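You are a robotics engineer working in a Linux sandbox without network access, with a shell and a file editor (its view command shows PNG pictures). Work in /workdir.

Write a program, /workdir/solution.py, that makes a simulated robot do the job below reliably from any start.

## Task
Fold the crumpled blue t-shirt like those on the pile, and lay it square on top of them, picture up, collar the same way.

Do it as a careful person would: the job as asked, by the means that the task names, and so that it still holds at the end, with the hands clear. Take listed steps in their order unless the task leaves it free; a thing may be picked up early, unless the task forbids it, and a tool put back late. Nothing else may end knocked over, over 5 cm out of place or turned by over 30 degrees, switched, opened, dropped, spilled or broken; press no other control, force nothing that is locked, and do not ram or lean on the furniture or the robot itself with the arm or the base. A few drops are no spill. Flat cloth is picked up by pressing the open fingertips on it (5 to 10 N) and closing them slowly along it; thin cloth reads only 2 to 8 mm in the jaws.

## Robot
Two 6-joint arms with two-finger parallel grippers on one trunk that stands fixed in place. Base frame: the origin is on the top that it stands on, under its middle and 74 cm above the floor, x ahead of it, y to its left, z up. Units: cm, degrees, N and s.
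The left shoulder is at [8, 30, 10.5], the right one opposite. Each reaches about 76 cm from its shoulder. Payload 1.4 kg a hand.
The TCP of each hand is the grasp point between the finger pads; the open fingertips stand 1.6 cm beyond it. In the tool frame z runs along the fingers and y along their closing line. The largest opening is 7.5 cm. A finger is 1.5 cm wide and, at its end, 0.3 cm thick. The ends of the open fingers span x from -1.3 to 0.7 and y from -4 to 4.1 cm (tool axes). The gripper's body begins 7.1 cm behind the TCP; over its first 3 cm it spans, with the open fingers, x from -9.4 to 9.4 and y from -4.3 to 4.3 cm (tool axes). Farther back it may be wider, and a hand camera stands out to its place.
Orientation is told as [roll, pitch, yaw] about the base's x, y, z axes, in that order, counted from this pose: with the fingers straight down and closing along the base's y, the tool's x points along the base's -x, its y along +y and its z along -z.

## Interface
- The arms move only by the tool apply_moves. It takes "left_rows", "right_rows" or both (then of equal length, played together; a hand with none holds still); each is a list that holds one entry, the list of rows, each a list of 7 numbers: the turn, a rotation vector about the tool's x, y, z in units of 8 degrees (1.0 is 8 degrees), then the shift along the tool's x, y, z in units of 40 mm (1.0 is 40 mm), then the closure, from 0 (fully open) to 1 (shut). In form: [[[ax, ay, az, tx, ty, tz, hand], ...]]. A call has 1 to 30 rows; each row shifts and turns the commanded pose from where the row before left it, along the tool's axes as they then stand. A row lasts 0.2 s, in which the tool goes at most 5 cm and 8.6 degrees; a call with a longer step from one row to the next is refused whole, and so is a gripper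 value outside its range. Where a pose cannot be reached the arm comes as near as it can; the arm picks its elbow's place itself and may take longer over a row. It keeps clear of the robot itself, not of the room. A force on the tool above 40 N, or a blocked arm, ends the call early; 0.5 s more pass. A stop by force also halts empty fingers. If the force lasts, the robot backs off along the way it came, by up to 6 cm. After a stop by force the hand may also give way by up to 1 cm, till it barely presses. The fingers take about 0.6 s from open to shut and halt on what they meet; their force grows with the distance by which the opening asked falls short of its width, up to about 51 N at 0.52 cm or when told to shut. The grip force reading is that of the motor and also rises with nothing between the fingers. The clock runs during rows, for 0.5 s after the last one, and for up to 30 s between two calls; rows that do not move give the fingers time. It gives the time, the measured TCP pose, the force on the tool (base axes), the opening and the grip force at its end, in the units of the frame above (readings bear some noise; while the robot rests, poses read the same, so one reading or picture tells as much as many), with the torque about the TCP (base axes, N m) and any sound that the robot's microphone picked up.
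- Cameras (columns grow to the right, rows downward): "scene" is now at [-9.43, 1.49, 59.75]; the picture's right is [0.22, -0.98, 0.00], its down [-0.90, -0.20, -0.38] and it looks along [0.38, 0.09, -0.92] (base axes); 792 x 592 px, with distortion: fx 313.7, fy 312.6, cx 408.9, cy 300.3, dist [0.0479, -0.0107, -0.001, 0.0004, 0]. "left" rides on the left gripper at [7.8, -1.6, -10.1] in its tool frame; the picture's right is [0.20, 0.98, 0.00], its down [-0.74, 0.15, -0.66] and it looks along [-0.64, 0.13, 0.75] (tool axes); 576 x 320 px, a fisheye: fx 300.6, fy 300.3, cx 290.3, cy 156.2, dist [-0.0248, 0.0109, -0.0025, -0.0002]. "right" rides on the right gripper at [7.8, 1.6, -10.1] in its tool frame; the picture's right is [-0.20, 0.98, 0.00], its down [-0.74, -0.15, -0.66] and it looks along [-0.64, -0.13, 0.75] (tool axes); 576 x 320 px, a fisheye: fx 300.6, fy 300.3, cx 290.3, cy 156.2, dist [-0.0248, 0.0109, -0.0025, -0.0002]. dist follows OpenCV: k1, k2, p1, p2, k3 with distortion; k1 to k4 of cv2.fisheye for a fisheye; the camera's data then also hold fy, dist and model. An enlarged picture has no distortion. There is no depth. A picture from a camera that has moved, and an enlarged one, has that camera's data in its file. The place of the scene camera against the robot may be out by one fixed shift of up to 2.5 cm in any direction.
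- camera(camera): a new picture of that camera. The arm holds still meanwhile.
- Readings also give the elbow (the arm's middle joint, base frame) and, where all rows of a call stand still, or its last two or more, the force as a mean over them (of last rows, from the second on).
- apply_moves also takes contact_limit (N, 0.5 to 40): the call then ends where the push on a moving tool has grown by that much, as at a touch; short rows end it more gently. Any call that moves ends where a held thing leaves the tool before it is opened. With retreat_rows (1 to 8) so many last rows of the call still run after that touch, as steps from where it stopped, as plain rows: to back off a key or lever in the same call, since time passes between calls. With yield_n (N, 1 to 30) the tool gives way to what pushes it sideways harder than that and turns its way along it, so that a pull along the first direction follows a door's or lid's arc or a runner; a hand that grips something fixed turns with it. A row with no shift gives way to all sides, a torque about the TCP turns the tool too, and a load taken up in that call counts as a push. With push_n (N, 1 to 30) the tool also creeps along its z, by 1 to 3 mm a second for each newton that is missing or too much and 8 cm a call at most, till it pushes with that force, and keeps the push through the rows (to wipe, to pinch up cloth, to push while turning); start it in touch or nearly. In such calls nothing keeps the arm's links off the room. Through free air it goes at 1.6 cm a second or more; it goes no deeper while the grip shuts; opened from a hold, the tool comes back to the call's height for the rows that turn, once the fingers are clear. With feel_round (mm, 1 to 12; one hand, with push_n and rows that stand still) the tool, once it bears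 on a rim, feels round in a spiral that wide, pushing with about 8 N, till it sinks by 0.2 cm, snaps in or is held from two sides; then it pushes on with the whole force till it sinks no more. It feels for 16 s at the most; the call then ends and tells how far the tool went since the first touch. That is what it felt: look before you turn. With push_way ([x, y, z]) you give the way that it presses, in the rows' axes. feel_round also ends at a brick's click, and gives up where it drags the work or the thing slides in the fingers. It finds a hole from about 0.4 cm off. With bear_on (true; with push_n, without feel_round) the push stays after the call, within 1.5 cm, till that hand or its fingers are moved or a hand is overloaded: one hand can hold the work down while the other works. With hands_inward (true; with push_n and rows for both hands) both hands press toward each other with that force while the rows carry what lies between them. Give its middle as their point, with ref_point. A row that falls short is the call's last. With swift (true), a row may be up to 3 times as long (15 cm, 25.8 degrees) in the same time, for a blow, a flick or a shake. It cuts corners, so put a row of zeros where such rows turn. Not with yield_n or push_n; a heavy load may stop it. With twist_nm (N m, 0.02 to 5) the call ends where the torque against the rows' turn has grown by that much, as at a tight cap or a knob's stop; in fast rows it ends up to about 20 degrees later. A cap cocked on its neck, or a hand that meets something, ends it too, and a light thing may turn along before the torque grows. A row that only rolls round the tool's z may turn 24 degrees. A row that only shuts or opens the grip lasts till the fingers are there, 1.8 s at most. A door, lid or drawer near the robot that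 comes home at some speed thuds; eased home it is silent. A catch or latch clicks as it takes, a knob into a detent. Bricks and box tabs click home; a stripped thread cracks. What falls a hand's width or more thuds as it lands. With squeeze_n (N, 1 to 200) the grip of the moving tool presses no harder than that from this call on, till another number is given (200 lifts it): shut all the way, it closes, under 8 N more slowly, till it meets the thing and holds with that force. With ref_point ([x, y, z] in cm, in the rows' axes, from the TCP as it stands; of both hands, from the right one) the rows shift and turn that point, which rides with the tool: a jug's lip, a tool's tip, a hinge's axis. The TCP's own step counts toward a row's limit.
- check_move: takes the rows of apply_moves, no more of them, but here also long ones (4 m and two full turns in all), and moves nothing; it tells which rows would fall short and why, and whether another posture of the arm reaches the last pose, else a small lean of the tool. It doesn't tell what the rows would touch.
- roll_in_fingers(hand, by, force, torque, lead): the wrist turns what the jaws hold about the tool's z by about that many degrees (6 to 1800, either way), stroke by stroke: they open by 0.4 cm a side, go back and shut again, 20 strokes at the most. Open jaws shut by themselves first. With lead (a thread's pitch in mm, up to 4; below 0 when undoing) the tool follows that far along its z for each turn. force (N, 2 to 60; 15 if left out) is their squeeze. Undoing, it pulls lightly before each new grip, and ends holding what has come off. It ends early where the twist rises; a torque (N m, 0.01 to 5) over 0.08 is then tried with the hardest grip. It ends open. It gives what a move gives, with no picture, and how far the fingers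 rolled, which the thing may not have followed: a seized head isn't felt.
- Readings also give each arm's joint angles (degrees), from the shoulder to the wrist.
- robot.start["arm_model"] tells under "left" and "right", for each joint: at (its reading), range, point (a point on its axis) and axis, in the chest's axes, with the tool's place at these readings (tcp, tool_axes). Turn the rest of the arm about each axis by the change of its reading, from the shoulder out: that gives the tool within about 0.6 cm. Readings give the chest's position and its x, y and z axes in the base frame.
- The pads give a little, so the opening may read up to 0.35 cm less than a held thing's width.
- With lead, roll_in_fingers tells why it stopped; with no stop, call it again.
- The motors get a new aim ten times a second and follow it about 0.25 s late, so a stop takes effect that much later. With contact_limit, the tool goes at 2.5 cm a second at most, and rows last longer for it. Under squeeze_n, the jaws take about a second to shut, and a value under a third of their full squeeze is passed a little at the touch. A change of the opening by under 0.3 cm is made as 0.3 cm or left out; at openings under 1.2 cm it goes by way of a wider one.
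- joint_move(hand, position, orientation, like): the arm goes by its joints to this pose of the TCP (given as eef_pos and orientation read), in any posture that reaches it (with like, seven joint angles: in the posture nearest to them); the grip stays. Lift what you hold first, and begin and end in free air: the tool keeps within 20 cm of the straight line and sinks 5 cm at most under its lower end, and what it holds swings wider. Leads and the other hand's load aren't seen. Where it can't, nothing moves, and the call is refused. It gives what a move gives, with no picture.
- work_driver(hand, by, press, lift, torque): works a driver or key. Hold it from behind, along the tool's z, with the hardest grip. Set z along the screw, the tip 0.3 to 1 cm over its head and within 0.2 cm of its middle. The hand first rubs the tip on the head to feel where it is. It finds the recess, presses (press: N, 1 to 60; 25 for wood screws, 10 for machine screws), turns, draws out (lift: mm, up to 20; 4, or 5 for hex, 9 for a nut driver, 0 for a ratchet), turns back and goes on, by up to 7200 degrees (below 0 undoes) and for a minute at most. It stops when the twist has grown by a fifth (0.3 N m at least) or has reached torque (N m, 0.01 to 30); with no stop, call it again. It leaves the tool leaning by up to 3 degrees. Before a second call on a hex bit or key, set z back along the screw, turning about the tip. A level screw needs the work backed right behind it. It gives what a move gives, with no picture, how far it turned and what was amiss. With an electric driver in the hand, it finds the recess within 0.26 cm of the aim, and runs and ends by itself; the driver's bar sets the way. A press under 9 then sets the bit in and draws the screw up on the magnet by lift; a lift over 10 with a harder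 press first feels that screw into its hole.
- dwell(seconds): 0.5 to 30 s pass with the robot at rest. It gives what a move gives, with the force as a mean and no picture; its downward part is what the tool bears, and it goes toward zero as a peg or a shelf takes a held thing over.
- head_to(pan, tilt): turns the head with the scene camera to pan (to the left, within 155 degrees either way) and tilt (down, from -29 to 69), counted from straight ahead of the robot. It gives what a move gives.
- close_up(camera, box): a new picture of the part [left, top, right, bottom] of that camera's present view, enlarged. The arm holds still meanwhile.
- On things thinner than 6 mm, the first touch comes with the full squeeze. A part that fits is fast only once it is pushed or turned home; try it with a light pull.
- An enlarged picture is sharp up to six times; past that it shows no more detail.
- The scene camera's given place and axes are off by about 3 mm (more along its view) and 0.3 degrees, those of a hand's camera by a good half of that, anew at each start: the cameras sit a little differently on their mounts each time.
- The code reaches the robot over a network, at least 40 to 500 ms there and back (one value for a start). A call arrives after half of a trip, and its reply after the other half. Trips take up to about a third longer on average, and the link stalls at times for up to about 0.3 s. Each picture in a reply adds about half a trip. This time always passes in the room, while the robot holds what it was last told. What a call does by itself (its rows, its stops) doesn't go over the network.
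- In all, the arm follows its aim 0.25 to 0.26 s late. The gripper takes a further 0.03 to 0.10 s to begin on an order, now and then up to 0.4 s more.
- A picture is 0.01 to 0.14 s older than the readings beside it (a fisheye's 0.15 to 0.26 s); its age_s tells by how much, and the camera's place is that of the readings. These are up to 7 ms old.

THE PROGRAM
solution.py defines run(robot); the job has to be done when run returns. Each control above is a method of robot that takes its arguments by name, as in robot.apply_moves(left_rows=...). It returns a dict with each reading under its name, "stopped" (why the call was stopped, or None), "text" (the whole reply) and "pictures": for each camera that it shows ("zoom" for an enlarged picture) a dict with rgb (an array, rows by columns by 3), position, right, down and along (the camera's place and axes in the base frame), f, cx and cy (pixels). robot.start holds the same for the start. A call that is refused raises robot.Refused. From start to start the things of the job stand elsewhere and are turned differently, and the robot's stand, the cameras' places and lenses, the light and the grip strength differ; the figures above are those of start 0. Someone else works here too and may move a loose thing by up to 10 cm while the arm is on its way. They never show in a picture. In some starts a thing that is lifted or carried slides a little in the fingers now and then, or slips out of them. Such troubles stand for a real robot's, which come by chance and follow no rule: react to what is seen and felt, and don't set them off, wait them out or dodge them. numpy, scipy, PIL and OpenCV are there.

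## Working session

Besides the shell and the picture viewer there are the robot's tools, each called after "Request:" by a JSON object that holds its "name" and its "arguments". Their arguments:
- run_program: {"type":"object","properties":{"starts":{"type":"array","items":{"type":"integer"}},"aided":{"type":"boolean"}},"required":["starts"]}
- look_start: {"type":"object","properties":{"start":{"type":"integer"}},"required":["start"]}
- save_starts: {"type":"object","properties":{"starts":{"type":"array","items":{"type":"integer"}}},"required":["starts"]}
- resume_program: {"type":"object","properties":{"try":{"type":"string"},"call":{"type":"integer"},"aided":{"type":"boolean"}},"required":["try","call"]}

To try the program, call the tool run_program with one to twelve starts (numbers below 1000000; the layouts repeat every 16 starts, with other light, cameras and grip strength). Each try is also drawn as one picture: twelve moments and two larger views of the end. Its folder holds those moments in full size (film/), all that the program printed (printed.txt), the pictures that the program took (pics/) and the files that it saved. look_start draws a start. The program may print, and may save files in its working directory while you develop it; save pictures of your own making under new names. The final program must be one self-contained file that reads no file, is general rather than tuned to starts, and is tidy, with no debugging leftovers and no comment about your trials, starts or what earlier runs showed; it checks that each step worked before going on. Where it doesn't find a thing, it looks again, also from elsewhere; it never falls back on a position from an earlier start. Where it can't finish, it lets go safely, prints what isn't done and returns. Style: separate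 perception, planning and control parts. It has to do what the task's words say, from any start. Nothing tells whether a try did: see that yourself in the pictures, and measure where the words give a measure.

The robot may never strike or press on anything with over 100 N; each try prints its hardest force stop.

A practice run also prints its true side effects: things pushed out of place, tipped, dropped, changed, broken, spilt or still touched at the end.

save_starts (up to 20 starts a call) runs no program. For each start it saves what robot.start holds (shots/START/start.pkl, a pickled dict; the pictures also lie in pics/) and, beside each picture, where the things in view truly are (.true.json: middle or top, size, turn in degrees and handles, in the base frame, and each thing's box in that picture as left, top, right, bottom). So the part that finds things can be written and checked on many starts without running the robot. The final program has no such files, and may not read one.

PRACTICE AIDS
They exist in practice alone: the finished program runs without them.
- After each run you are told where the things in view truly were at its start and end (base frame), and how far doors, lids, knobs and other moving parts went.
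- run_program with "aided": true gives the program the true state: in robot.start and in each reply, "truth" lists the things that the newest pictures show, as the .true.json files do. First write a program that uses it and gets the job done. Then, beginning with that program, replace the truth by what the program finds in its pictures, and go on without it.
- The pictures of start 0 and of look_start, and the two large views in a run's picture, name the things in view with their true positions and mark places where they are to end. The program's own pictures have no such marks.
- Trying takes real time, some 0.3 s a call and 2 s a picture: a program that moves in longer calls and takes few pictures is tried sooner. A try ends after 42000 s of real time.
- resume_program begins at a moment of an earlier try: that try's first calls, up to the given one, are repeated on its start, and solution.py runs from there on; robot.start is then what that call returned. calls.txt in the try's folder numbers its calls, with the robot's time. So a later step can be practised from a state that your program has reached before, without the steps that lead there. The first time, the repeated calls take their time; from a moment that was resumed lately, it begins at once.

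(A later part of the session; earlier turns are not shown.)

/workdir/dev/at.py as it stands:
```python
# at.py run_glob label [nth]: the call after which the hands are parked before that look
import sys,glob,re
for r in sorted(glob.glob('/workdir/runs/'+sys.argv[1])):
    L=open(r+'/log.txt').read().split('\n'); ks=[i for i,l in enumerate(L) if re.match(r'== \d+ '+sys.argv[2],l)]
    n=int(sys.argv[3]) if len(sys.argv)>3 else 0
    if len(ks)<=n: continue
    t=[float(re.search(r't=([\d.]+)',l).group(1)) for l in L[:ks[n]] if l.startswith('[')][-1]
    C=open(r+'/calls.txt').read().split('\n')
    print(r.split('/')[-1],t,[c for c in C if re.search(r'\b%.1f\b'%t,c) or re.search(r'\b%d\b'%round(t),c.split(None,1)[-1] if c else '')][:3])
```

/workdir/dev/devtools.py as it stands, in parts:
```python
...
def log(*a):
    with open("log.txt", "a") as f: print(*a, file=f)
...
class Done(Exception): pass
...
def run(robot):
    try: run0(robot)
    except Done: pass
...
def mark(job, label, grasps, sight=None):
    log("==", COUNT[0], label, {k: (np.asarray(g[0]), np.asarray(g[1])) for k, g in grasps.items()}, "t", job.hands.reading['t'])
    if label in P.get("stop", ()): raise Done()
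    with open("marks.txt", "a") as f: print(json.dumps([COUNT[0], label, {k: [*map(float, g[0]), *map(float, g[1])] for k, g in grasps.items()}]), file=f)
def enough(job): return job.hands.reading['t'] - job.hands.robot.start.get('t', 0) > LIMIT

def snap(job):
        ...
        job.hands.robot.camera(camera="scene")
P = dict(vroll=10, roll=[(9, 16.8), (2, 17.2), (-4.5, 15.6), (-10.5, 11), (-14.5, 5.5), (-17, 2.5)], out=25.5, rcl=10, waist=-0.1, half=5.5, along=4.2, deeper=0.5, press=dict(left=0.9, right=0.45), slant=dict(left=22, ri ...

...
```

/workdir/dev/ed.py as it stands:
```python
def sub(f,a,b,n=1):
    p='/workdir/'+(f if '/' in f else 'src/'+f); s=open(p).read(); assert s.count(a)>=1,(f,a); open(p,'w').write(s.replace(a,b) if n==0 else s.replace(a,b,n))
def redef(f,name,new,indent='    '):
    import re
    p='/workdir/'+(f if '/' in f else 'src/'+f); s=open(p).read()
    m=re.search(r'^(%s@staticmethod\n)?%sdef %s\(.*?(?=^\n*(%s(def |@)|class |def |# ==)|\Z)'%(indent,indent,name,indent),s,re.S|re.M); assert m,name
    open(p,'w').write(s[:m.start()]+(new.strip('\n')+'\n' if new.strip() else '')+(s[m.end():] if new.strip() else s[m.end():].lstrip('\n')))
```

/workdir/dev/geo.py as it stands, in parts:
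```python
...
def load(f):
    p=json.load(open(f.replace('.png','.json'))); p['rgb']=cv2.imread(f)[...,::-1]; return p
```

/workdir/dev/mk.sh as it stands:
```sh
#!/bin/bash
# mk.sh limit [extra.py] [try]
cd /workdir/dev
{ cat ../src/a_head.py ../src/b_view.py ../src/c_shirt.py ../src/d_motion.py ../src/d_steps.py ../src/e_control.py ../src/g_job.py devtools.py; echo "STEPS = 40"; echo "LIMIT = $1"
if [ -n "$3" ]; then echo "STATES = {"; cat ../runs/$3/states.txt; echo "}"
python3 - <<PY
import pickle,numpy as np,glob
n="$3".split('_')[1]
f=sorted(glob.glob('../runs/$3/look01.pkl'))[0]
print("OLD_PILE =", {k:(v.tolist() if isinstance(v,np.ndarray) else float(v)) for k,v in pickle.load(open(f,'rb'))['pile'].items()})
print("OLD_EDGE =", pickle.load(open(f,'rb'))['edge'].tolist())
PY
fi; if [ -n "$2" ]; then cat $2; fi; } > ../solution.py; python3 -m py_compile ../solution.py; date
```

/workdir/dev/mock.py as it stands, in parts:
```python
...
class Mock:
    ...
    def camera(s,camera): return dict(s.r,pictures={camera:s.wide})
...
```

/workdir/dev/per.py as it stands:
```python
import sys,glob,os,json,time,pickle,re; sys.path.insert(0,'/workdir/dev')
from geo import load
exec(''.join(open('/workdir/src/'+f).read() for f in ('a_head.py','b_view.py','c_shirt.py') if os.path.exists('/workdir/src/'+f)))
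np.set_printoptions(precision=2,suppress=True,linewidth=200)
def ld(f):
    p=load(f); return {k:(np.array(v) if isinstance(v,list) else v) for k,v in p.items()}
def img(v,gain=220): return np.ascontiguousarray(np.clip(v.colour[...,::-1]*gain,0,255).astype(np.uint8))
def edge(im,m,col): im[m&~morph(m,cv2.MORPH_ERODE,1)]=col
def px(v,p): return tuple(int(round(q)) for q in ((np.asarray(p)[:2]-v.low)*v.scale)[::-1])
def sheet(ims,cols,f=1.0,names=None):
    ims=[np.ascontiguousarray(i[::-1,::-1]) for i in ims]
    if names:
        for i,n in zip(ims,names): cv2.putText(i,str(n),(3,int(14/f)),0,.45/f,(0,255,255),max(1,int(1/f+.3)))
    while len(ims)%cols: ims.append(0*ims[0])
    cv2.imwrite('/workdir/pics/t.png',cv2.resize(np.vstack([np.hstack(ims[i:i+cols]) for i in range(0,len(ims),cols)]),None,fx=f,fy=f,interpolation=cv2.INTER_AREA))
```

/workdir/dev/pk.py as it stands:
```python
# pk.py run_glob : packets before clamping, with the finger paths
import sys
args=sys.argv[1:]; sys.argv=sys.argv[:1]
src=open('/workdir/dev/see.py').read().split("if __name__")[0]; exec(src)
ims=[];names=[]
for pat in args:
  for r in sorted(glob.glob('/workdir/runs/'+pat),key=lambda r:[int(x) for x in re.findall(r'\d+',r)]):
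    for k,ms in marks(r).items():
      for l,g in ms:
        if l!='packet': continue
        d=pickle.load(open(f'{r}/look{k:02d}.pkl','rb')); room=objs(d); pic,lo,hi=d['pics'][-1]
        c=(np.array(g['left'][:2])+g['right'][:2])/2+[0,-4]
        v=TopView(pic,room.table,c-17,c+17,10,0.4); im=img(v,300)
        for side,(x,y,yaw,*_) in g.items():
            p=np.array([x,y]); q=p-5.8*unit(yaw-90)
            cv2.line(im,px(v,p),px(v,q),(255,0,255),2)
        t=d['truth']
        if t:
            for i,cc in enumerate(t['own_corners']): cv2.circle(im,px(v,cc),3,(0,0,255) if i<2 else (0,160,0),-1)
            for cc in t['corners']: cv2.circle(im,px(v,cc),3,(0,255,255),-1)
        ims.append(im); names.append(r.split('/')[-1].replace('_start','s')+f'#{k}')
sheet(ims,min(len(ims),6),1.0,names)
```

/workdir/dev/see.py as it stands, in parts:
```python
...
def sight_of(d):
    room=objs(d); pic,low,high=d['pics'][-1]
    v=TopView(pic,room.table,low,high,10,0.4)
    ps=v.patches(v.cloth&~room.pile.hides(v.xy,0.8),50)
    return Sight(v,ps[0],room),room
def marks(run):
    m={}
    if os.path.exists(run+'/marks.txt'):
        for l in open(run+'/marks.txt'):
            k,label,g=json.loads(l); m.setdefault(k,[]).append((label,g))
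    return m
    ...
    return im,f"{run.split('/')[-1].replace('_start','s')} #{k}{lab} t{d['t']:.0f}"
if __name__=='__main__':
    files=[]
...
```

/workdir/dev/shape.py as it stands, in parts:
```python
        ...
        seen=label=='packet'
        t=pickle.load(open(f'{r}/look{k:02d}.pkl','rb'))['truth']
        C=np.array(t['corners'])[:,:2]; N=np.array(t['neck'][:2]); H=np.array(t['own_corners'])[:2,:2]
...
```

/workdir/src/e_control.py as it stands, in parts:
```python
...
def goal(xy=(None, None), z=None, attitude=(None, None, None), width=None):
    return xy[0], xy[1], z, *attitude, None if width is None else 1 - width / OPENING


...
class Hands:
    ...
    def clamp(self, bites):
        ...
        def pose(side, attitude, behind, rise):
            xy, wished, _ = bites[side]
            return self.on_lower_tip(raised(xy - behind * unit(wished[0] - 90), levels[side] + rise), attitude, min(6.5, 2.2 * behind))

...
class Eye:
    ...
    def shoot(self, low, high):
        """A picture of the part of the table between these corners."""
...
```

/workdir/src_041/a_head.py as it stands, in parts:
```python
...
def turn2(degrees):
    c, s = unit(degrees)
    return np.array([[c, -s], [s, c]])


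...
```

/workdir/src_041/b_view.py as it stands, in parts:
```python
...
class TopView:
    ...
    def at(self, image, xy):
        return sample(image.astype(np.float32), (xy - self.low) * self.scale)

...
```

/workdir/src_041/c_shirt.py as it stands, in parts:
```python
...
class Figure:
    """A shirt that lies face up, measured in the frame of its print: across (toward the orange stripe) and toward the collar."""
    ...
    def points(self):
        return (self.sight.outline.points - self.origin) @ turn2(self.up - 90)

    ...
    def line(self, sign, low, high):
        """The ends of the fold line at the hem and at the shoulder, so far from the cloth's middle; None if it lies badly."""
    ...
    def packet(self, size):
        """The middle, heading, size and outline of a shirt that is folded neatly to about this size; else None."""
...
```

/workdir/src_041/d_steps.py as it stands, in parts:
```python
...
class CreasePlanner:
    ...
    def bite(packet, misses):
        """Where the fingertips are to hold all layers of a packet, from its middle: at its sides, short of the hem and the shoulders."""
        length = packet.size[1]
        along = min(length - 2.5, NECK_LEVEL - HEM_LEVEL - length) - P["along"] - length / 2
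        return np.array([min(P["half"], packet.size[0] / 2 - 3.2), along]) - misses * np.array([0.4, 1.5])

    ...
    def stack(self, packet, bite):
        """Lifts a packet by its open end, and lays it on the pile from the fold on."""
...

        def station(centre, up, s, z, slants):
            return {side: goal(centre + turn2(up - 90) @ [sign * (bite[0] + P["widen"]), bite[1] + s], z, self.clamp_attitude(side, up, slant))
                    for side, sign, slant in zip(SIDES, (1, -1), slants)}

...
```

```bash
cd /workdir; cat > /tmp/e.py <<'E'
exec(open('/workdir/dev/ed.py').read())
sub('e_control.py','min(6.5, 2.2 * behind)','min(P["scoop"], P["rake"] * behind)')
sub('dev/devtools.py','widen=0.25,','widen=1.2, scoop=6.5, rake=2.2,')
sub('dev/devtools.py','right=[(0, 0, 1.5), (0, 0, 3), (0.5, 0, 3.5), (3.5, 0.1, 3.5), (5.5, 1, 3.5)]','right=[(0, 0.2, 1.5), (0, 0.5, 3), (0.5, 0.7, 3.5), (3.5, 0.8, 3.5), (5.5, 1.5, 3.5)]')
sub('d_steps.py','''        def station(centre, up, s, z, slants):
            return {side: goal(centre + turn2(up - 90) @ [sign * (bite[0] + P["widen"]), bite[1] + s]''','''        def station(centre, up, s, z, slants):
            return {side: goal(centre + turn2(up - 90) @ [sign * (bite[0] + P["widen"]), bite[1] + s]''')
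E
python3 /tmp/e.py; cat > dev/y.py <<'E'
STATES = {}
P["inspect"] = 0
P["stop"] = ("review",)
def snap(job):
    job.hands.robot.camera(camera="right"); job.hands.robot.camera(camera="left")
    xy = (job.hands.pose["left"][:2] + job.hands.pose["right"][:2]) / 2
    job.eye.shoot(xy - 22, xy + 22)
E
bash dev/mk.sh 200 y.py 041_start48
```

```text
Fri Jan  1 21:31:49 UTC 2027
```

Request:
{"name": "resume_program", "arguments": {"try": "041_start48", "call": 108, "aided": true}}

```text
start 48: the program ran to its end; ended at 260 s after 33 calls; force stops 0; side effects: none; picture: runs/044_start48/film.png
truly, at the start (base frame, cm): blue t-shirt middle [20.4, -3.6, 2.4], its own corners (two of the hem, then the upper outer ends) [[18.2, -5.6, 0.1], [20.7, -5.6, 0.1], [23.6, 0.8, 0.1], [22.9, -11.4, 0.7]], the middle of its top edge [17.5, 1.7, 1.0], 23% lying open; folded blue t-shirt middle [42.7, 21.7, 3.1], turned 46.0 degrees; folded blue t-shirt middle [43.3, 22.2, 1.0], turned 44.0 degrees
truly, at the end (base frame, cm): blue t-shirt middle [42.9, 19.6, 5.8], its own corners (two of the hem, then the upper outer ends) [[33.7, 22.0, 4.3], [40.7, 29.9, 4.8], [42.0, 22.0, 5.1], [42.0, 24.4, 4.7]], the middle of its top edge [35.7, 28.2, 4.3], 29% lying open; folded blue t-shirt middle [42.7, 21.7, 3.1], turned 46.0 degrees; folded blue t-shirt middle [43.3, 22.2, 1.0], turned 44.0 degrees
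```

```bash
cd /workdir; cat > dev/ab.py <<'E'
# ab.py run... : scene close-ups of a resumed stacking, and its numbers
import sys,glob,os
from PIL import Image
rows=[]
for n in sys.argv[1:]:
    r=glob.glob(f'/workdir/runs/{n}*')[0]
    z=sorted(glob.glob(r+'/pics/*_zoom.png')); k=[i for i,f in enumerate(z) if os.path.exists(f[:-12]+'%03d_left.png'%(int(f[-12:-9])-1))]
    rows.append([z[i] for i in k]+[z[-1]])
W=Image.new('RGB',(528*max(map(len,rows)),392*len(rows)))
for j,row in enumerate(rows):
    for i,f in enumerate(row): W.paste(Image.open(f).resize((528,392)),(528*i,392*j))
W.save('/workdir/pics/t.png')
E
ls runs/044_start48/pics; python3 dev/st.py '044*'; python3 dev/tr.py '044*'; grep -E "^\[" runs/044_start48/log.txt | cut -c1-170;  python3 dev/ab.py 044
```

```text
141_scene.json
141_scene.png
142_zoom.json
142_zoom.png
143_zoom.json
143_zoom.png
144_zoom.json
144_zoom.png
145_zoom.json
145_zoom.png
152_right.json
152_right.png
153_left.json
153_left.png
154_zoom.json
154_zoom.png
162_right.json
162_right.png
163_left.json
163_left.png
164_zoom.json
164_zoom.png
170_zoom.json
170_zoom.png
171_zoom.json
171_zoom.png
start48 pile [43.  21.5] 135.0
   clamp>move     span 18.6 hd   4.0 z  3.6, 3.6 w 6.47,6.53 H [-6.5  2.6  0.2] [5.6 3.8 1. ] S [ 1.3 -1.1  0.8] N [-0.1  5.9  0.2] 
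   clamp>slide    span 18.6 hd   2.5 z  1.6, 1.7 w 6.44,6.5  H [-6.8  2.5  0.2] [5.4 3.9 1. ] S [ 1.2 -1.2  0.8] N [-0.4  5.8  0.2] 
   clamp>slide    span 10.7 hd  -2.7 z  0.9, 1.5 w 0.73,0.86 H [-6.6  2.8  0.3] [3.8 4.2 0.8] S [ 0.6 -1.2  0.8] N [-0.9  6.2  0.2] 
   clamp>slide    span 10.6 hd  -2.7 z  1.0, 1.5 w 0.73,0.86 H [-6.6  2.8  0.3] [3.7 4.2 0.8] S [ 0.5 -1.2  0.8] N [-1.1  6.2  0.2] 
   stack>move     span 12.6 hd   5.0 z 21.4,20.9 w 0.66,0.82 H [-6.6  2.9 18.9] [ 4.8  3.7 18.5] S [ 0.7 -1.5 19.1] N [-0.2  5.4 17.6] 
   stack>move     span 12.7 hd  45.0 z 21.9,21.6 w 0.66,0.79 H [-6.3  3.5 20.2] [ 5.4  3.7 19.5] S [ 0.9 -1.2 19.7] N [ 0.1  5.7 19.3] mid [-0.6 -7.9]
   stack>move     span 13.2 hd  45.9 z  6.2, 6.4 w 0.63,0.79 H [-6.6  3.   4.8] [4.5 3.4 4.9] S [ 0.5 -2.1  4.9] N [-0.2  5.7  4.3] mid [-0.   4.1]
   unclamp>move   span 22.3 hd  45.2 z  7.5, 8.0 w 3.23,3.99 H [-6.8  2.7  4.3] [3.7 3.3 4.8] S [-0.1 -2.3  4.9] N [-1.   5.7  4.3] mid [0.6 4.3]
   park>move      span 64.7 hd  45.0 z 20.6,20.2 w 4.03,3.99 H [-6.2  7.   4.3] [4.3 7.6 4.8] S [0.5 2.  4.9] N [-0.4 10.   4.3] 
[park>move] t=210.4 w=4 | l [24.9 34.7 20.5] e[-0.1  0.  -0. ] a[14 20  0] F-1.2 w3.96 | r [ 25.6 -30.1  20.5] e[ 0.1 -0.1 -0. ] a[ 0 20  0] F-1.6 w4.03 
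[run>survey] t=211.4 w=5 | l [24.9 34.7 20.4] e[-0.   0.  -0.1] a[14 20  0] F-1.3 w3.96 | r [ 25.6 -30.1  20.5] e[ 0.1 -0.1 -0. ] a[ 0 20  0] F-2.0 w4.03 
[run>survey] t=212.5 w=6 | l [24.9 34.7 20.4] e[-0.   0.  -0.1] a[14 20  0] F-0.7 w3.96 | r [ 25.6 -30.   20.5] e[0.1 0.  0. ] a[ 0 20  0] F1.1 w4.03 
[clamp>move] t=222.1 w=16 | l [33.3 -1.1  3.6] e[ 0.2 -0.   0.4] a[-85  15 -22] F-0.7 w6.47 | r [14.7 -2.4  3.6] e[0.  0.2 0.1] a[ 98  17 -21] F-0.4 w6.53 
[clamp>slide] t=223.7 w=24 | l [33.4 -1.3  1.6] e[ 0.3 -0.1  1.5] a[-85  15 -22] F7.1 w6.44 | r [14.8 -2.1  1.7] e[0.  0.2 1.5] a[ 98  17 -21] F12.4 w6.5 
[clamp>slide] t=227.8 w=72 | l [30.2 -1.8  0.9] e[ 0.8 -0.4  1.3] a[-85  15 -22] F7.1 w0.73 | r [19.5 -1.3  1.5] e[0.5 0.9 1.2] a[ 98  17 -21] F7.0 w0.86 
[clamp>slide] t=233.8 w=165 | l [30.2 -1.8  1. ] e[ 0.7 -0.4  1.2] a[-85  15 -22] F6.0 w0.73 | r [19.6 -1.3  1.5] e[0.5 0.9 1.1] a[ 98  17 -21] F6.3 w0.86 
[stack>move] t=239.4 w=250 | l [31.1 -9.1 21.4] e[-0.7  0.2  0.1] a[-84  29   3] F-2.3 w0.66 | r [ 18.5 -10.2  20.9] e[ 0.1  0.1 -0.4] a[ 94  10 -45] F-1.2 w0.82 
[stack>move] t=244.3 w=355 | l [52.7 20.  21.9] e[-0.9 -0.7 -0.1] a[-46  24  18] F-2.5 w0.66 | r [43.7 11.  21.6] e[-0.4 -0.2 -0.4] a[135  10 -55] F-2.0 w0.79 
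[stack>move] t=248.4 w=443 | l [44.7 29.1  6.2] e[-0.1 -0.3  0.5] a[-45  15 -20] F-0.4 w0.63 | r [35.5 19.6  6.4] e[ 0.2 -0.3  0.7] a[135  10 -45] F0.8 w0.79 
[unclamp>move] t=253.4 w=529 | l [48.3 32.8  7.5] e[-0.  -0.2  0.3] a[-43  19 -16] F-1.3 w3.23 | r [32.6 17.   8. ] e[ 0.2  0.  -0.6] a[135  10 -45] F1.0 w3.99 
[park>move] t=259.0 w=533 | l [25.3 34.6 20.6] e[ 0.4 -0.1  0.1] a[14 20  0] F0.5 w4.03 | r [ 25.6 -30.1  20.2] e[ 0.1 -0.  -0.3] a[ 0 20  0] F-2.0 w3.99 Traceback (most recent call last):
  File "/workdir/dev/st.py", line 18, in <module>
    sheet(ims,min(len(ims),5),1.0,names)
    ~~~~~^^^^^^^^^^^^^^^^^^^^^^^^^^^^^^^
  File "<string>", line 14, in sheet
ZeroDivisionError: integer modulo by zero
```

View /workdir/pics/t.png

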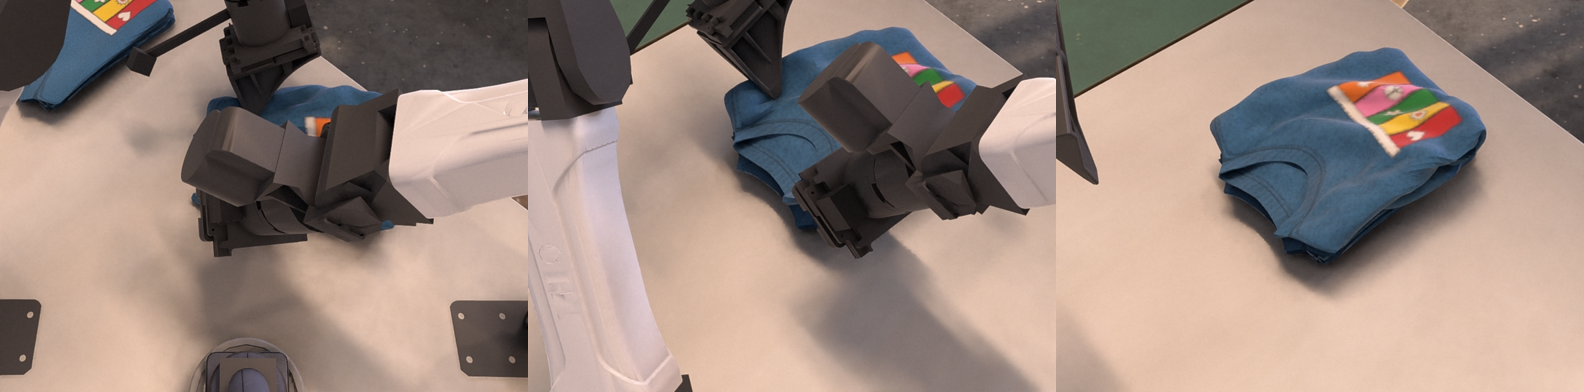

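```bash
cd /workdir; python3 - <<'E'
exec(open('/workdir/dev/ed.py').read())
sub('dev/devtools.py','''    if label in P.get("stop", ()): raise Done()
''','')
sub('dev/devtools.py','''for k, g in grasps.items()}]), file=f)
''','''for k, g in grasps.items()}]), file=f)
    if label in P.get("stop", ()): raise Done()
''')
E
echo '[2, "review", {}]' >> runs/044_start48/marks.txt; python3 dev/st.py '044*' '043*'; cp pics/t.png pics/t2.png
cat > dev/ab.py <<'E'
# ab.py run... : wrist pictures and last close-up of a resumed stacking
import sys,glob,os
from PIL import Image
W=Image.new('RGB',(1152+792,640*len(sys.argv[1:])))
for j,n in enumerate(sys.argv[1:]):
    r=glob.glob(f'/workdir/runs/{n}*')[0]
    for i,s in enumerate(('left','right')):
        for k,f in enumerate(sorted(glob.glob(r+f'/pics/*_{s}.png'))[:2]): W.paste(Image.open(f),(576*i,640*j+320*k))
    W.paste(Image.open(sorted(glob.glob(r+'/pics/*_zoom.png'))[-1]),(1152,640*j))
W.save('/workdir/pics/t.png')
E
python3 dev/ab.py 044
```

```text
/044_start48 2 True over 0.0 turn -1.4 off [-2.32  0.02] size [11.87  7.76] | true c [-1.42 -1.21] corners [[-10.6, 8.7], [-11.4, -8.9], [5.7, -11.5], [9.8, 8.2]] top 8.7
/043_start48 2 True over 0.3 turn -1.9 off [-1.91 -0.77] size [10.69  8.23] | true c [-0.85 -1.92] corners [[-10.2, 8.0], [-10.6, -10.0], [6.9, -11.9], [9.6, 7.8]] top 8.3
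```

View /workdir/pics/t.png

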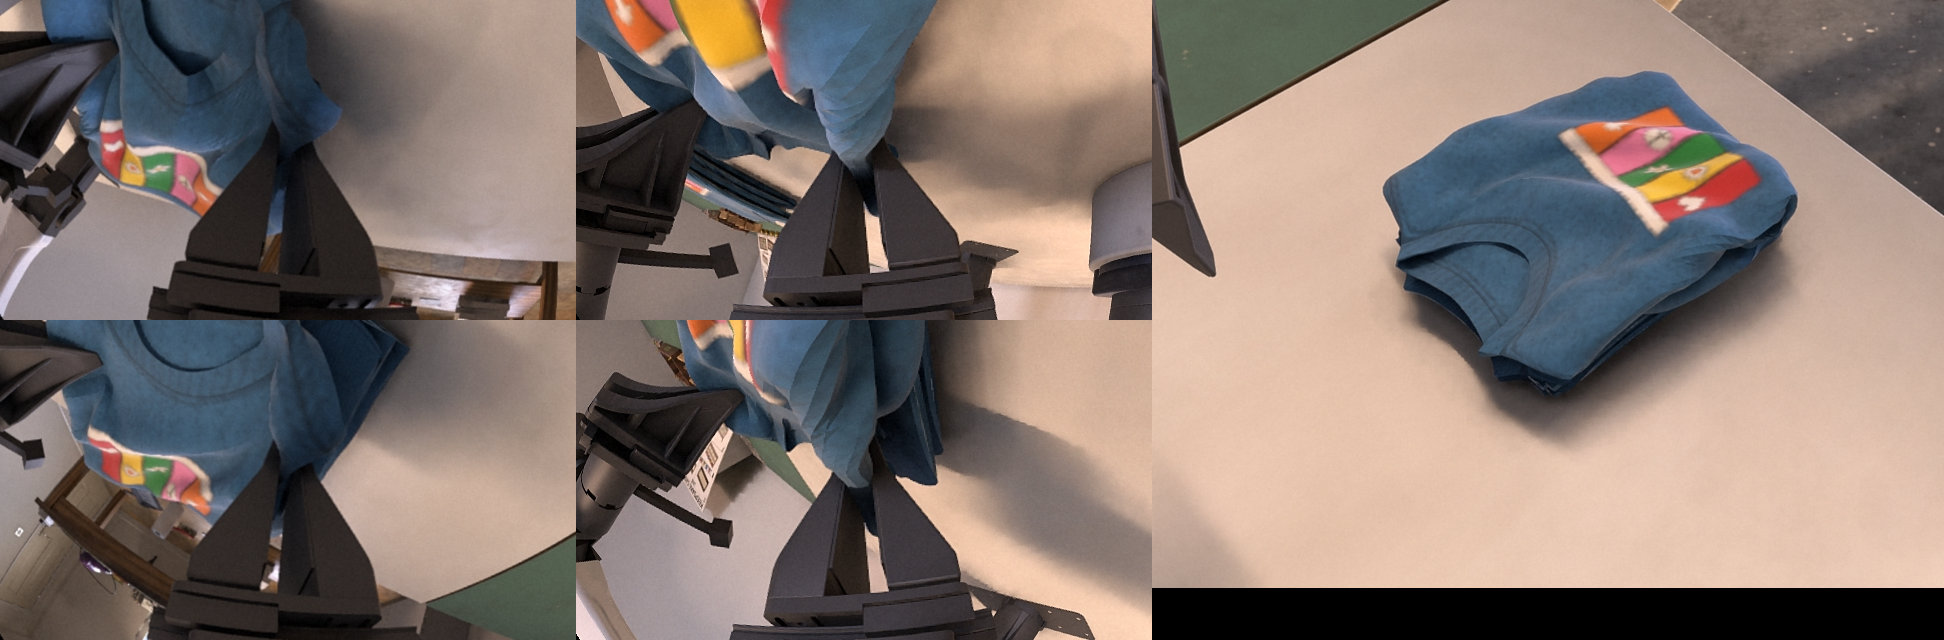

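```bash
cd /workdir; python3 - <<'E'
import pickle,numpy as np
np.set_printoptions(precision=1,suppress=True,linewidth=200)
for r,up,c in (('044_start48',94.6,None),('042_start58',None,None)):
    d=pickle.load(open(f'runs/{r}/look01.pkl','rb')); t=d['truth']; print(t)
    import re
    L=open(f'runs/{r}/log.txt').read(); m=re.search(r'packet (\[.*)',L); print(m.group(0)); up=float(m.group(1).split()[-1]); print(re.search(r'== 1 packet.*',L).group(0))
    a=np.radians(up); A=np.array([[np.sin(a),-np.cos(a)],[np.cos(a),np.sin(a)]]).T
    C=np.array(t['corners'])[:,:2]; print((C-C.mean(0))@A, (np.array(t['neck'][:2])-C.mean(0))@A, C.mean(0))
    print(d['pile'])
E
python3 dev/tr.py '042*'; python3 dev/tr.py '043*'
```

```text
{'name': 'blue t-shirt', 'centre': [24.0, -7.1, 1.5], 'corners': [[13.0, 1.5, 1.4], [15.5, -15.6, 3.3], [32.2, -16.0, 2.6], [34.4, 3.4, 0.8]], 'top_z': 4.4, 'own_corners': [[17.3, 0.4, 0.2], [29.3, 2.4, 1.0], [24.5, -3.6, 0.9], [26.2, -2.0, 0.6]], 'lies_open': 0.29, 'neck': [23.5, 4.1, 0.2]}
packet [-9.1 -5.7] [10.5 17.2] 1.6487056263236664 94.35456327887867
== 1 packet {'left': (array([29.5, -1.4]), array([-85.6,  15. , -22. ])), 'right': (array([19. , -2.2]), array([ 94.4,  10. , -28. ]))} t 212.5
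[[-10.1   9. ]
 [ -8.9  -8.3]
 [  7.7  -9.9]
 [ 11.4   9.2]] [ 0.5 10.8] [23.8 -6.7]
{'up': np.float64(135.0257446732977), 'axes': array([[ 0.7, -0.7],
       [ 0.7,  0.7]]), 'height': 4.2, 'print_centre': array([46.4, 17.5]), 'centre': array([43. , 21.5]), 'size': array([18. , 22.5]), 'shadow': array([[ -0.4,  -0.9,  28.4],
       [ -0.3,   0.9, -18.5],
       [ -0.7,   0.7,   4.8],
       [  0.7,   0.7, -56.8],
       [ -0.9,  -0.4,  38.5],
       [ -0.7,  -0.7,  38.2],
       [ -0.9,   0.3,  23. ],
       [ -1. ,   0. ,  31.8],
       [  0.9,   0.3, -62.7],
       [  0.9,   0.4, -62.4],
       [  0. ,   1. , -35.2],
       [  0.4,   0.9, -51.9],
       [  0.9,  -0.3, -49.2],
       [  0.7,  -0.7, -27.6],
       [  0.8,  -0.7, -30.9],
       [ -0. ,  -1. ,   9. ],
       [  0.6,  -0.8, -21.4],
       [  0.4,  -0.9, -13.1],
       [  0.7,   0.7, -57.8],
       [  0.7,   0.7, -58.5],
       [  0.8,   0.6, -59.8],
       [  0.8,   0.7, -59.2],
       [  0.8,  -0.6, -33.1],
       [  0.8,  -0.6, -36.2],
       [  0.2,  -1. ,  -0.2],
       [  0.2,  -1. ,   1.3]])}
{'name': 'blue t-shirt', 'centre': [26.5, -5.3, 1.3], 'corners': [[15.8, 4.5, 0.5], [17.8, -13.7, 1.9], [34.6, -15.0, 2.9], [35.8, 5.6, 2.3]], 'top_z': 4.1, 'own_corners': [[19.5, 3.2, 0.4], [33.9, 3.7, 0.5], [24.9, -0.7, 1.3], [27.9, 0.7, 0.6]], 'lies_open': 0.3, 'neck': [28.2, 6.4, 0.2]}
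packet [-10.7  -6.4] [ 9.4 17.3] 1.5161104877041982 91.87454501636644
== 1 packet {'left': (array([32. , -0.7]), array([-88.1,  15. , -22. ])), 'right': (array([21.6, -1. ]), array([ 91.9,  10. , -28. ]))} t 190.5
[[ -9.9   9.5]
 [ -8.5  -8.8]
 [  8.3 -10.6]
 [ 10.1   9.9]] [ 2.6 11. ] [26.  -4.7]
{'up': np.float64(137.2583475805829), 'axes': array([[ 0.7, -0.7],
       [ 0.7,  0.7]]), 'height': 4.2, 'print_centre': array([56.8, 28.2]), 'centre': array([53.3, 32. ]), 'size': array([18.2, 22.5]), 'shadow': array([[ -0.7,  -0.7,  53.3],
       [ -0.8,   0.6,  12.7],
       [ -0.7,   0.7,   4.5],
       [  0.7,   0.8, -72.4],
       [ -1. ,   0. ,  42.4],
       [ -0.9,   0.4,  27.8],
       [ -0.3,   0.9, -24.5],
       [ -0.4,   0.9, -17.3],
       [  1. ,  -0. , -69.8],
       [  0.9,   0.5, -77.1],
       [  0.8,   0.6, -76.1],
       [  0. ,   1. , -46.6],
       [  0.4,   0.9, -67. ],
       [  0.8,  -0.6, -40. ],
       [  0.7,  -0.7, -27.3],
       [  0.8,  -0.7, -31.5],
       [ -0. ,  -1. ,  20. ],
       [  0.7,  -0.8, -22.7],
       [  0.4,  -0.9,  -7.7],
       [  0.7,   0.7, -73.8],
       [  0.7,   0.7, -74.7],
       [  0.8,  -0.7, -32.2],
       [  0.8,  -0.6, -34.4],
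       [  0.4,  -0.9,  -1.2],
       [  0.3,  -0.9,   1.1]])}
start58 pile [53.3 32. ] 137.3
   clamp>move     span 18.9 hd   1.5 z  3.9, 4.0 w 6.4 ,6.54 H [-7.1  4.   0.4] [7.3 4.2 0.5] S [-0.3  0.7  0.9] N [1.6 7.  0.2] 
   clamp>slide    span 18.8 hd   1.5 z  1.3, 2.2 w 6.38,6.52 H [-7.2  4.1  0.4] [7.2 4.3 0.5] S [-0.4  0.8  0.9] N [1.6 7.1 0.2] 
   clamp>slide    span 10.4 hd  -2.2 z  1.0, 1.7 w 0.78,0.9  H [-5.5  4.3  2.6] [6.4 3.8 1.1] S [-0.8  0.7  0.7] N [1.  7.2 0.2] 
   clamp>slide    span 10.4 hd  -2.2 z  1.0, 1.7 w 0.78,0.9  H [-5.5  4.3  2.6] [6.4 3.8 1.1] S [-0.8  0.7  0.7] N [1.  7.2 0.2] 
   stack>move     span 11.3 hd   3.0 z 20.3,19.9 w 0.74,0.88 H [-6.1  4.9 20.2] [ 6.8  3.4 20.1] S [-0.7  0.9 17.8] N [ 1.6  6.8 16.9] 
   stack>move     span 10.7 hd  45.8 z 20.8,21.4 w 0.74,0.86 H [-7.4  5.1 20.2] [ 6.2  4.4 21. ] S [-0.8  1.5 18.8] N [ 0.5  6.6 17.2] mid [-0.6 -8.3]
   stack>move     span 10.7 hd  47.7 z  6.3, 8.0 w 0.74,0.86 H [-7.8  4.   8.4] [5.4 4.7 5.1] S [-1.5  1.3  5.1] N [-0.9  6.2  4.3] mid [0.3 2.8]
   unclamp>move   span 19.5 hd  47.1 z  7.0, 7.2 w 3.66,4.34 H [-9.8  3.8  5.3] [5.2 4.3 4.9] S [-3.3  0.7  5.2] N [-0.2  6.7  4.3] mid [0.4 3.6]
   park>move      span 64.7 hd  47.3 z 20.1,20.3 w 3.96,4.04 H [-9.3  7.5  5.3] [5.6 7.9 4.9] S [-2.9  4.4  5.2] N [ 0.2 10.3  4.3] 
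start48 pile [43.  21.5] 135.0
   clamp>move     span 18.8 hd   4.3 z  3.9, 3.7 w 6.47,6.53 H [-6.6  2.7  0.2] [5.5 3.8 1. ] S [ 1.2 -1.1  0.8] N [-0.1  5.9  0.2] 
   clamp>slide    span 18.7 hd   3.1 z  1.6, 1.7 w 6.44,6.5  H [-6.8  2.6  0.2] [5.4 3.8 1. ] S [ 1.1 -1.2  0.8] N [-0.3  5.8  0.2] 
   clamp>slide    span 11.1 hd  -1.0 z  0.9, 1.2 w 0.69,0.73 H [-6.1  2.8  0.1] [3.9 4.3 0.7] S [ 0.8 -1.3  0.8] N [-1.   6.4  0.2] 
   clamp>slide    span 11.1 hd  -1.0 z  0.9, 1.2 w 0.69,0.73 H [-6.1  2.8  0.2] [3.9 4.3 0.7] S [ 0.8 -1.3  0.8] N [-1.   6.4  0.2] 
   stack>move     span 11.5 hd   4.5 z 20.6,20.6 w 0.66,0.69 H [-6.6  3.  17.8] [ 5.   4.  17.6] S [ 0.9 -0.6 16.6] N [-0.2  6.1 17. ] 
   stack>move     span 11.4 hd  43.9 z 22.2,21.8 w 0.63,0.69 H [-6.3  3.5 19.6] [ 5.6  3.7 19.7] S [ 1.  -0.2 17.9] N [ 0.3  6.4 19.3] mid [-0.2 -7.9]
   stack>move     span 12.0 hd  46.0 z  6.3, 6.2 w 0.59,0.69 H [-6.1  2.7  4.3] [4.1 3.4 4.8] S [ 0.6 -2.9  5. ] N [-0.1  5.6  4.3] mid [0.1 3.9]
   unclamp>move   span 20.2 hd  45.0 z  7.4, 7.4 w 3.0 ,3.37 H [-6.4  2.2  4.3] [3.8 2.9 4.8] S [ 0.2 -3.3  5. ] N [-0.6  5.2  4.3] mid [0.6 4.4]
   park>move      span 64.6 hd  45.0 z 20.6,20.4 w 3.99,3.99 H [-5.8  6.6  4.3] [4.4 7.3 4.8] S [0.8 1.  5. ] N [-0.1  9.6  4.3] 
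```

```bash
cd /workdir; python3 dev/shape.py '041*' strip,packet; python3 dev/pk.py '041*' >/dev/null; grep -A12 "== .* strip" runs/041_start48/log.txt | cut -c1-200; python3 dev/at.py '041_start48' strip
```

```text
strip 041_start48 [16.6 17.6  1.2 42.4  1.2  0.8  0.   0.9 -2.8  2.7 89. ]
strip 041_start49 [16.4 17.6  0.3 42.6 -0.   0.4 -0.1  0.1 -1.1  5.3 88.3]
strip 041_start50 [16.5 17.9 -0.8 42.7 -0.8  0.7  0.6  0.2 -1.6  4.5 91.5]
strip 041_start51 [18.4 17.9  0.  42.7  1.6  0.5  0.4  0.6 -2.6  2.7 86.7]
strip 041_start52 [16.4 18.3 -0.3 42.3 -0.1  0.7 -0.2  0.4 -2.5  4.8 87.7]
strip 041_start54 [13.4 17.4  1.8 42.5  1.7 -0.3  2.1 -0.  -1.9  4.1 89.5]
strip 041_start56 [16.5 17.9  0.6 42.7  0.7  0.5  0.1 -0.1 -3.6  3.7 87.7]
strip 041_start57 [16.5 19.2  0.9 42.4  1.2 -0.1 -0.2 -0.3 -4.   5.1 87.9]
strip 041_start58 [16.2 19.   0.5 42.5  0.8  0.8 -0.3  0.2 -4.4  3.5 87. ]
strip 041_start61 [14.  18.1  1.8 41.7  2.4 -2.   0.4  1.  -3.7  3.9 88.4]
cols: topW botW neckX len topSkew botSkew hemY(2) hemX(2) up
mean [16.1 18.1  0.6 42.4  0.8  0.2  0.3  0.3 -2.8  4.  88.4]
std  [1.3 0.6 0.8 0.3 0.9 0.8 0.7 0.4 1.  0.9 1.3]
packet 041_start48 [21.4 16.7 -0.2 19.9  1.7 -0.5 16.3 18.2 -6.4  5.6 90.5]
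packet 041_start49 [19.5 15.1  1.5 19.7  1.1 -2.9 18.1 16.7 -2.2  8.  98.7]
packet 041_start50 [19.5 16.  -1.  21.  -1.   0.6 18.2 18.5 -2.2  5.8 93.2]
packet 041_start51 [19.3 17.1 -1.  19.5  1.   1.2 18.8 18.6 -4.   5.  86.5]
packet 041_start52 [20.7 17.6 -0.4 19.6 -0.4 -1.  18.5 17.6 -3.6  7.  90.5]
packet 041_start54 [20.4 16.4  0.1 19.9  0.3 -0.8 17.6 18.8 -4.4  5.6 87. ]
packet 041_start56 [19.8 16.4  1.8 21.2  0.1 -0.5 19.1 19.3 -5.4  7.  90.9]
packet 041_start57 [22.3 17.2  1.9 20.   0.4 -0.3 18.2 17.7 -6.9  6.7 94.5]
packet 041_start58 [20.  16.8  2.4 20.7  0.7 -1.6 17.7 17.9 -6.3  8.1 91.2]
cols: topW botW neckX len topSkew botSkew hemY(2) hemX(2) up
mean [20.3 16.6  0.6 20.2  0.4 -0.6 18.1 18.1 -4.6  6.5 91.4]
std  [0.9 0.7 1.3 0.6 0.8 1.1 0.8 0.7 1.7 1.  3.5]
== 9 strip {'right': (array([15.3,  0.5]), array([-2.5, 42. ,  0. ])), 'left': (array([28.7, -0.1]), array([ -2.5, -10. ,   0. ]))} t 176.7
[press_and_close>move] t=182.7 w=2871 | l [28.9 -0.2  3. ] e[ 0.1 -0.   0.7] a[ -2 -14   0] F0.0 w6.83 | r [15.1  0.2  2.8] e[ 0.1 -0.1  0.4] a[-7 15  0] F0.8 w7.06 
      H[[18.6,-21.4,0.2],[24.1,-20.6,0.2]] S[[22.4,10.7,0.5],[27.1,11.3,0.1]] N[23.3,20.9,0.2] open 0.51 top 3.0
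[pinch>press_and_close] t=185.9 w=2928 | l [28.5 -0.1  0.5] e[-0.2 -0.1  1.5] a[ -2 -14   0] F5.7 w0.59 | r [15.   0.3  0.5] e[ 0.1 -0.1  1.3] a[-7 15  0] F10.3 w0.53 
      H[[17.2,-19.0,0.2],[25.8,-18.2,0.2]] S[[22.0,8.5,0.5],[26.6,9.6,0.1]] N[22.3,18.1,0.2] open 0.46 top 4.2
[halve>move] t=189.8 w=3028 | l [32.8 13.1 17.1] e[-0.4 -0.1 -0.5] a[  7  -5 -23] F0.6 w0.46 | r [19.1 13.  17.2] e[ 0.1 -0.8 -0.4] a[ 6 47 12] F-2.9 w0.43 
      H[[19.3,6.8,0.2],[27.9,7.4,0.2]] S[[25.4,12.1,6.6],[27.0,11.4,4.0]] N[24.0,18.6,0.2] open 0.18 top 20.8
[halve>move] t=195.4 w=3137 | l [ 31.6 -14.2   3.2] e[-0.5 -0.1  0.6] a[ 7  2 -7] F1.4 w0.46 | r [ 17.8 -13.5   2.7] e[ 0.1 -0.   0. ] a[-6 47  1] F0.6 w0.43 
      H[[17.3,0.4,0.2],[29.3,2.3,1.1]] S[[24.5,-3.7,0.9],[26.2,-2.1,0.7]] N[23.5,4.0,0.2] open 0.27 top 6.0
[halve>release] t=201.7 w=3264 | l [ 31.8 -14.2   3.4] e[-0.2 -0.1  0.4] a[ 7  2 -7] F-0.2 w2.97 | r [ 17.7 -13.9   2.7] e[-0.  -0.4 -0.3] a[-6 47  1] F-0.7 w3.04 
      H[[17.3,0.4,0.2],[29.3,2.4,1.0]] S[[24.5,-3.6,0.9],[26.2,-2.0,0.6]] N[23.5,4.1,0.2] open 0.28 top 4.5
[halve>move] t=203.9 w=3303 | l [ 32.  -18.    6.4] e[ 0.1  0.1 -0.1] a[  9   5 -16] F1.1 w2.97 | r [ 17.5 -17.4   6.5] e[-0.1  0.1  0. ] a[-6 47  1] F0.3 w3.04 
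      H[[17.3,0.4,0.2],[29.3,2.4,1.0]] S[[24.5,-3.6,0.9],[26.2,-2.0,0.6]] N[23.5,4.1,0.2] open 0.29 top 4.4
041_start48 176.7 ['93 176.7 s apply_moves', '94 177.0 s close_up', '95 177.7 s close_up']
```

```bash
cd /workdir; cat > dev/prof.py <<'E'
# prof.py run_glob label : outlines in the print's frame
import sys
args=sys.argv[1:]; sys.argv=sys.argv[:1]
src=open('/workdir/dev/see.py').read().split("if __name__")[0]; exec(src)
ims=[];names=[];prof=[]
levels=np.arange(-24,15,4) if args[1]!='packet' else np.arange(-4,15,2)
for pat in args[0].split(','):
  for r in sorted(glob.glob('/workdir/runs/'+pat),key=lambda r:[int(x) for x in re.findall(r'\d+',r)]):
    last=None
    for k,ms in marks(r).items():
      l=ms[0][0]
      if l==args[1] and last!=l:
        d=pickle.load(open(f'{r}/look{k:02d}.pkl','rb')); s,room=sight_of(d); F=Figure(s)
        if l=='packet': F.packet(room.pile.size)
        p=F.points(); row=[[f(p[np.abs(p[:,1]-y)<0.5,0]) if (np.abs(p[:,1]-y)<0.5).any() else np.nan for y in levels] for f in (np.min,np.max)]
        prof.append(row); print(r[-7:],np.array(row[0]),np.array(row[1]))
        v=s.view; g=np.stack(np.meshgrid(np.arange(-15,15,.1),np.arange(20,-29 if l!='packet' else -10,-.1)),-1); xy=F.origin+g@turn2(F.up-90).T
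        im=np.stack([v.at(v.colour[...,c],xy) for c in (2,1,0)],-1); im=np.ascontiguousarray((255*np.clip(im,0,1)**0.55).astype(np.uint8))
        for x in (-9.45,9.45): cv2.line(im,(int((x+15)*10),0),(int((x+15)*10),len(im)),(0,255,255),1)
        ims.append(im); names.append(r.split('/')[-1].replace('_start','s')+f'#{k}')
      last=l
print('levels',levels); m=np.nanmean(prof,0); print('mean',m[0],m[1],'\nwidth',m[1]-m[0],'\nstd',np.nanstd(prof,0))
sheet(ims,min(len(ims),6),1.0,names)
E
python3 dev/prof.py '040*,041*' packet | tail -6; cp pics/t.png pics/t2.png; python3 dev/prof.py '041*' strip | tail -6
```

```text
start58 [-10.22 -10.46 -10.52 -10.8  -11.34 -11.79 -11.85 -11.82 -12.17 -11.85] [ 8.59  8.35  8.69  9.18  9.54  9.72  9.98 10.15 10.06  9.64]
levels [-4 -2  0  2  4  6  8 10 12 14]
mean [ -8.61  -9.26  -9.36  -9.55  -9.89 -10.23 -10.54 -10.79 -10.92 -10.65] [ 9.41  9.44  9.56  9.79 10.03 10.42 10.78 10.94 10.92 10.37] 
width [18.02 18.71 18.92 19.34 19.92 20.65 21.32 21.73 21.84 21.02] 
std [[1.08 0.9  0.9  0.92 0.95 0.94 0.89 0.84 0.89 0.66]
 [0.73 0.67 0.57 0.55 0.61 0.58 0.62 0.64 0.68 0.65]]
start61 [-10.93 -10.18  -9.42  -9.84  -9.83  -9.5   -9.28 -10.14 -10.58 -10.04] [7.9  7.9  7.69 7.39 7.18 7.33 7.29 7.72 8.13 7.84]
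levels [-24 -20 -16 -12  -8  -4   0   4   8  12]
mean [-9.18 -8.88 -8.74 -8.79 -8.79 -8.72 -8.61 -8.86 -9.02 -8.96] [9.25 8.86 8.62 8.49 8.36 8.32 8.43 8.61 9.   9.16] 
width [18.43 17.74 17.36 17.28 17.15 17.05 17.04 17.46 18.02 18.12] 
std [[0.85 0.71 0.55 0.56 0.54 0.49 0.48 0.61 0.69 0.6 ]
 [0.58 0.5  0.53 0.59 0.58 0.49 0.57 0.55 0.74 0.69]]
```

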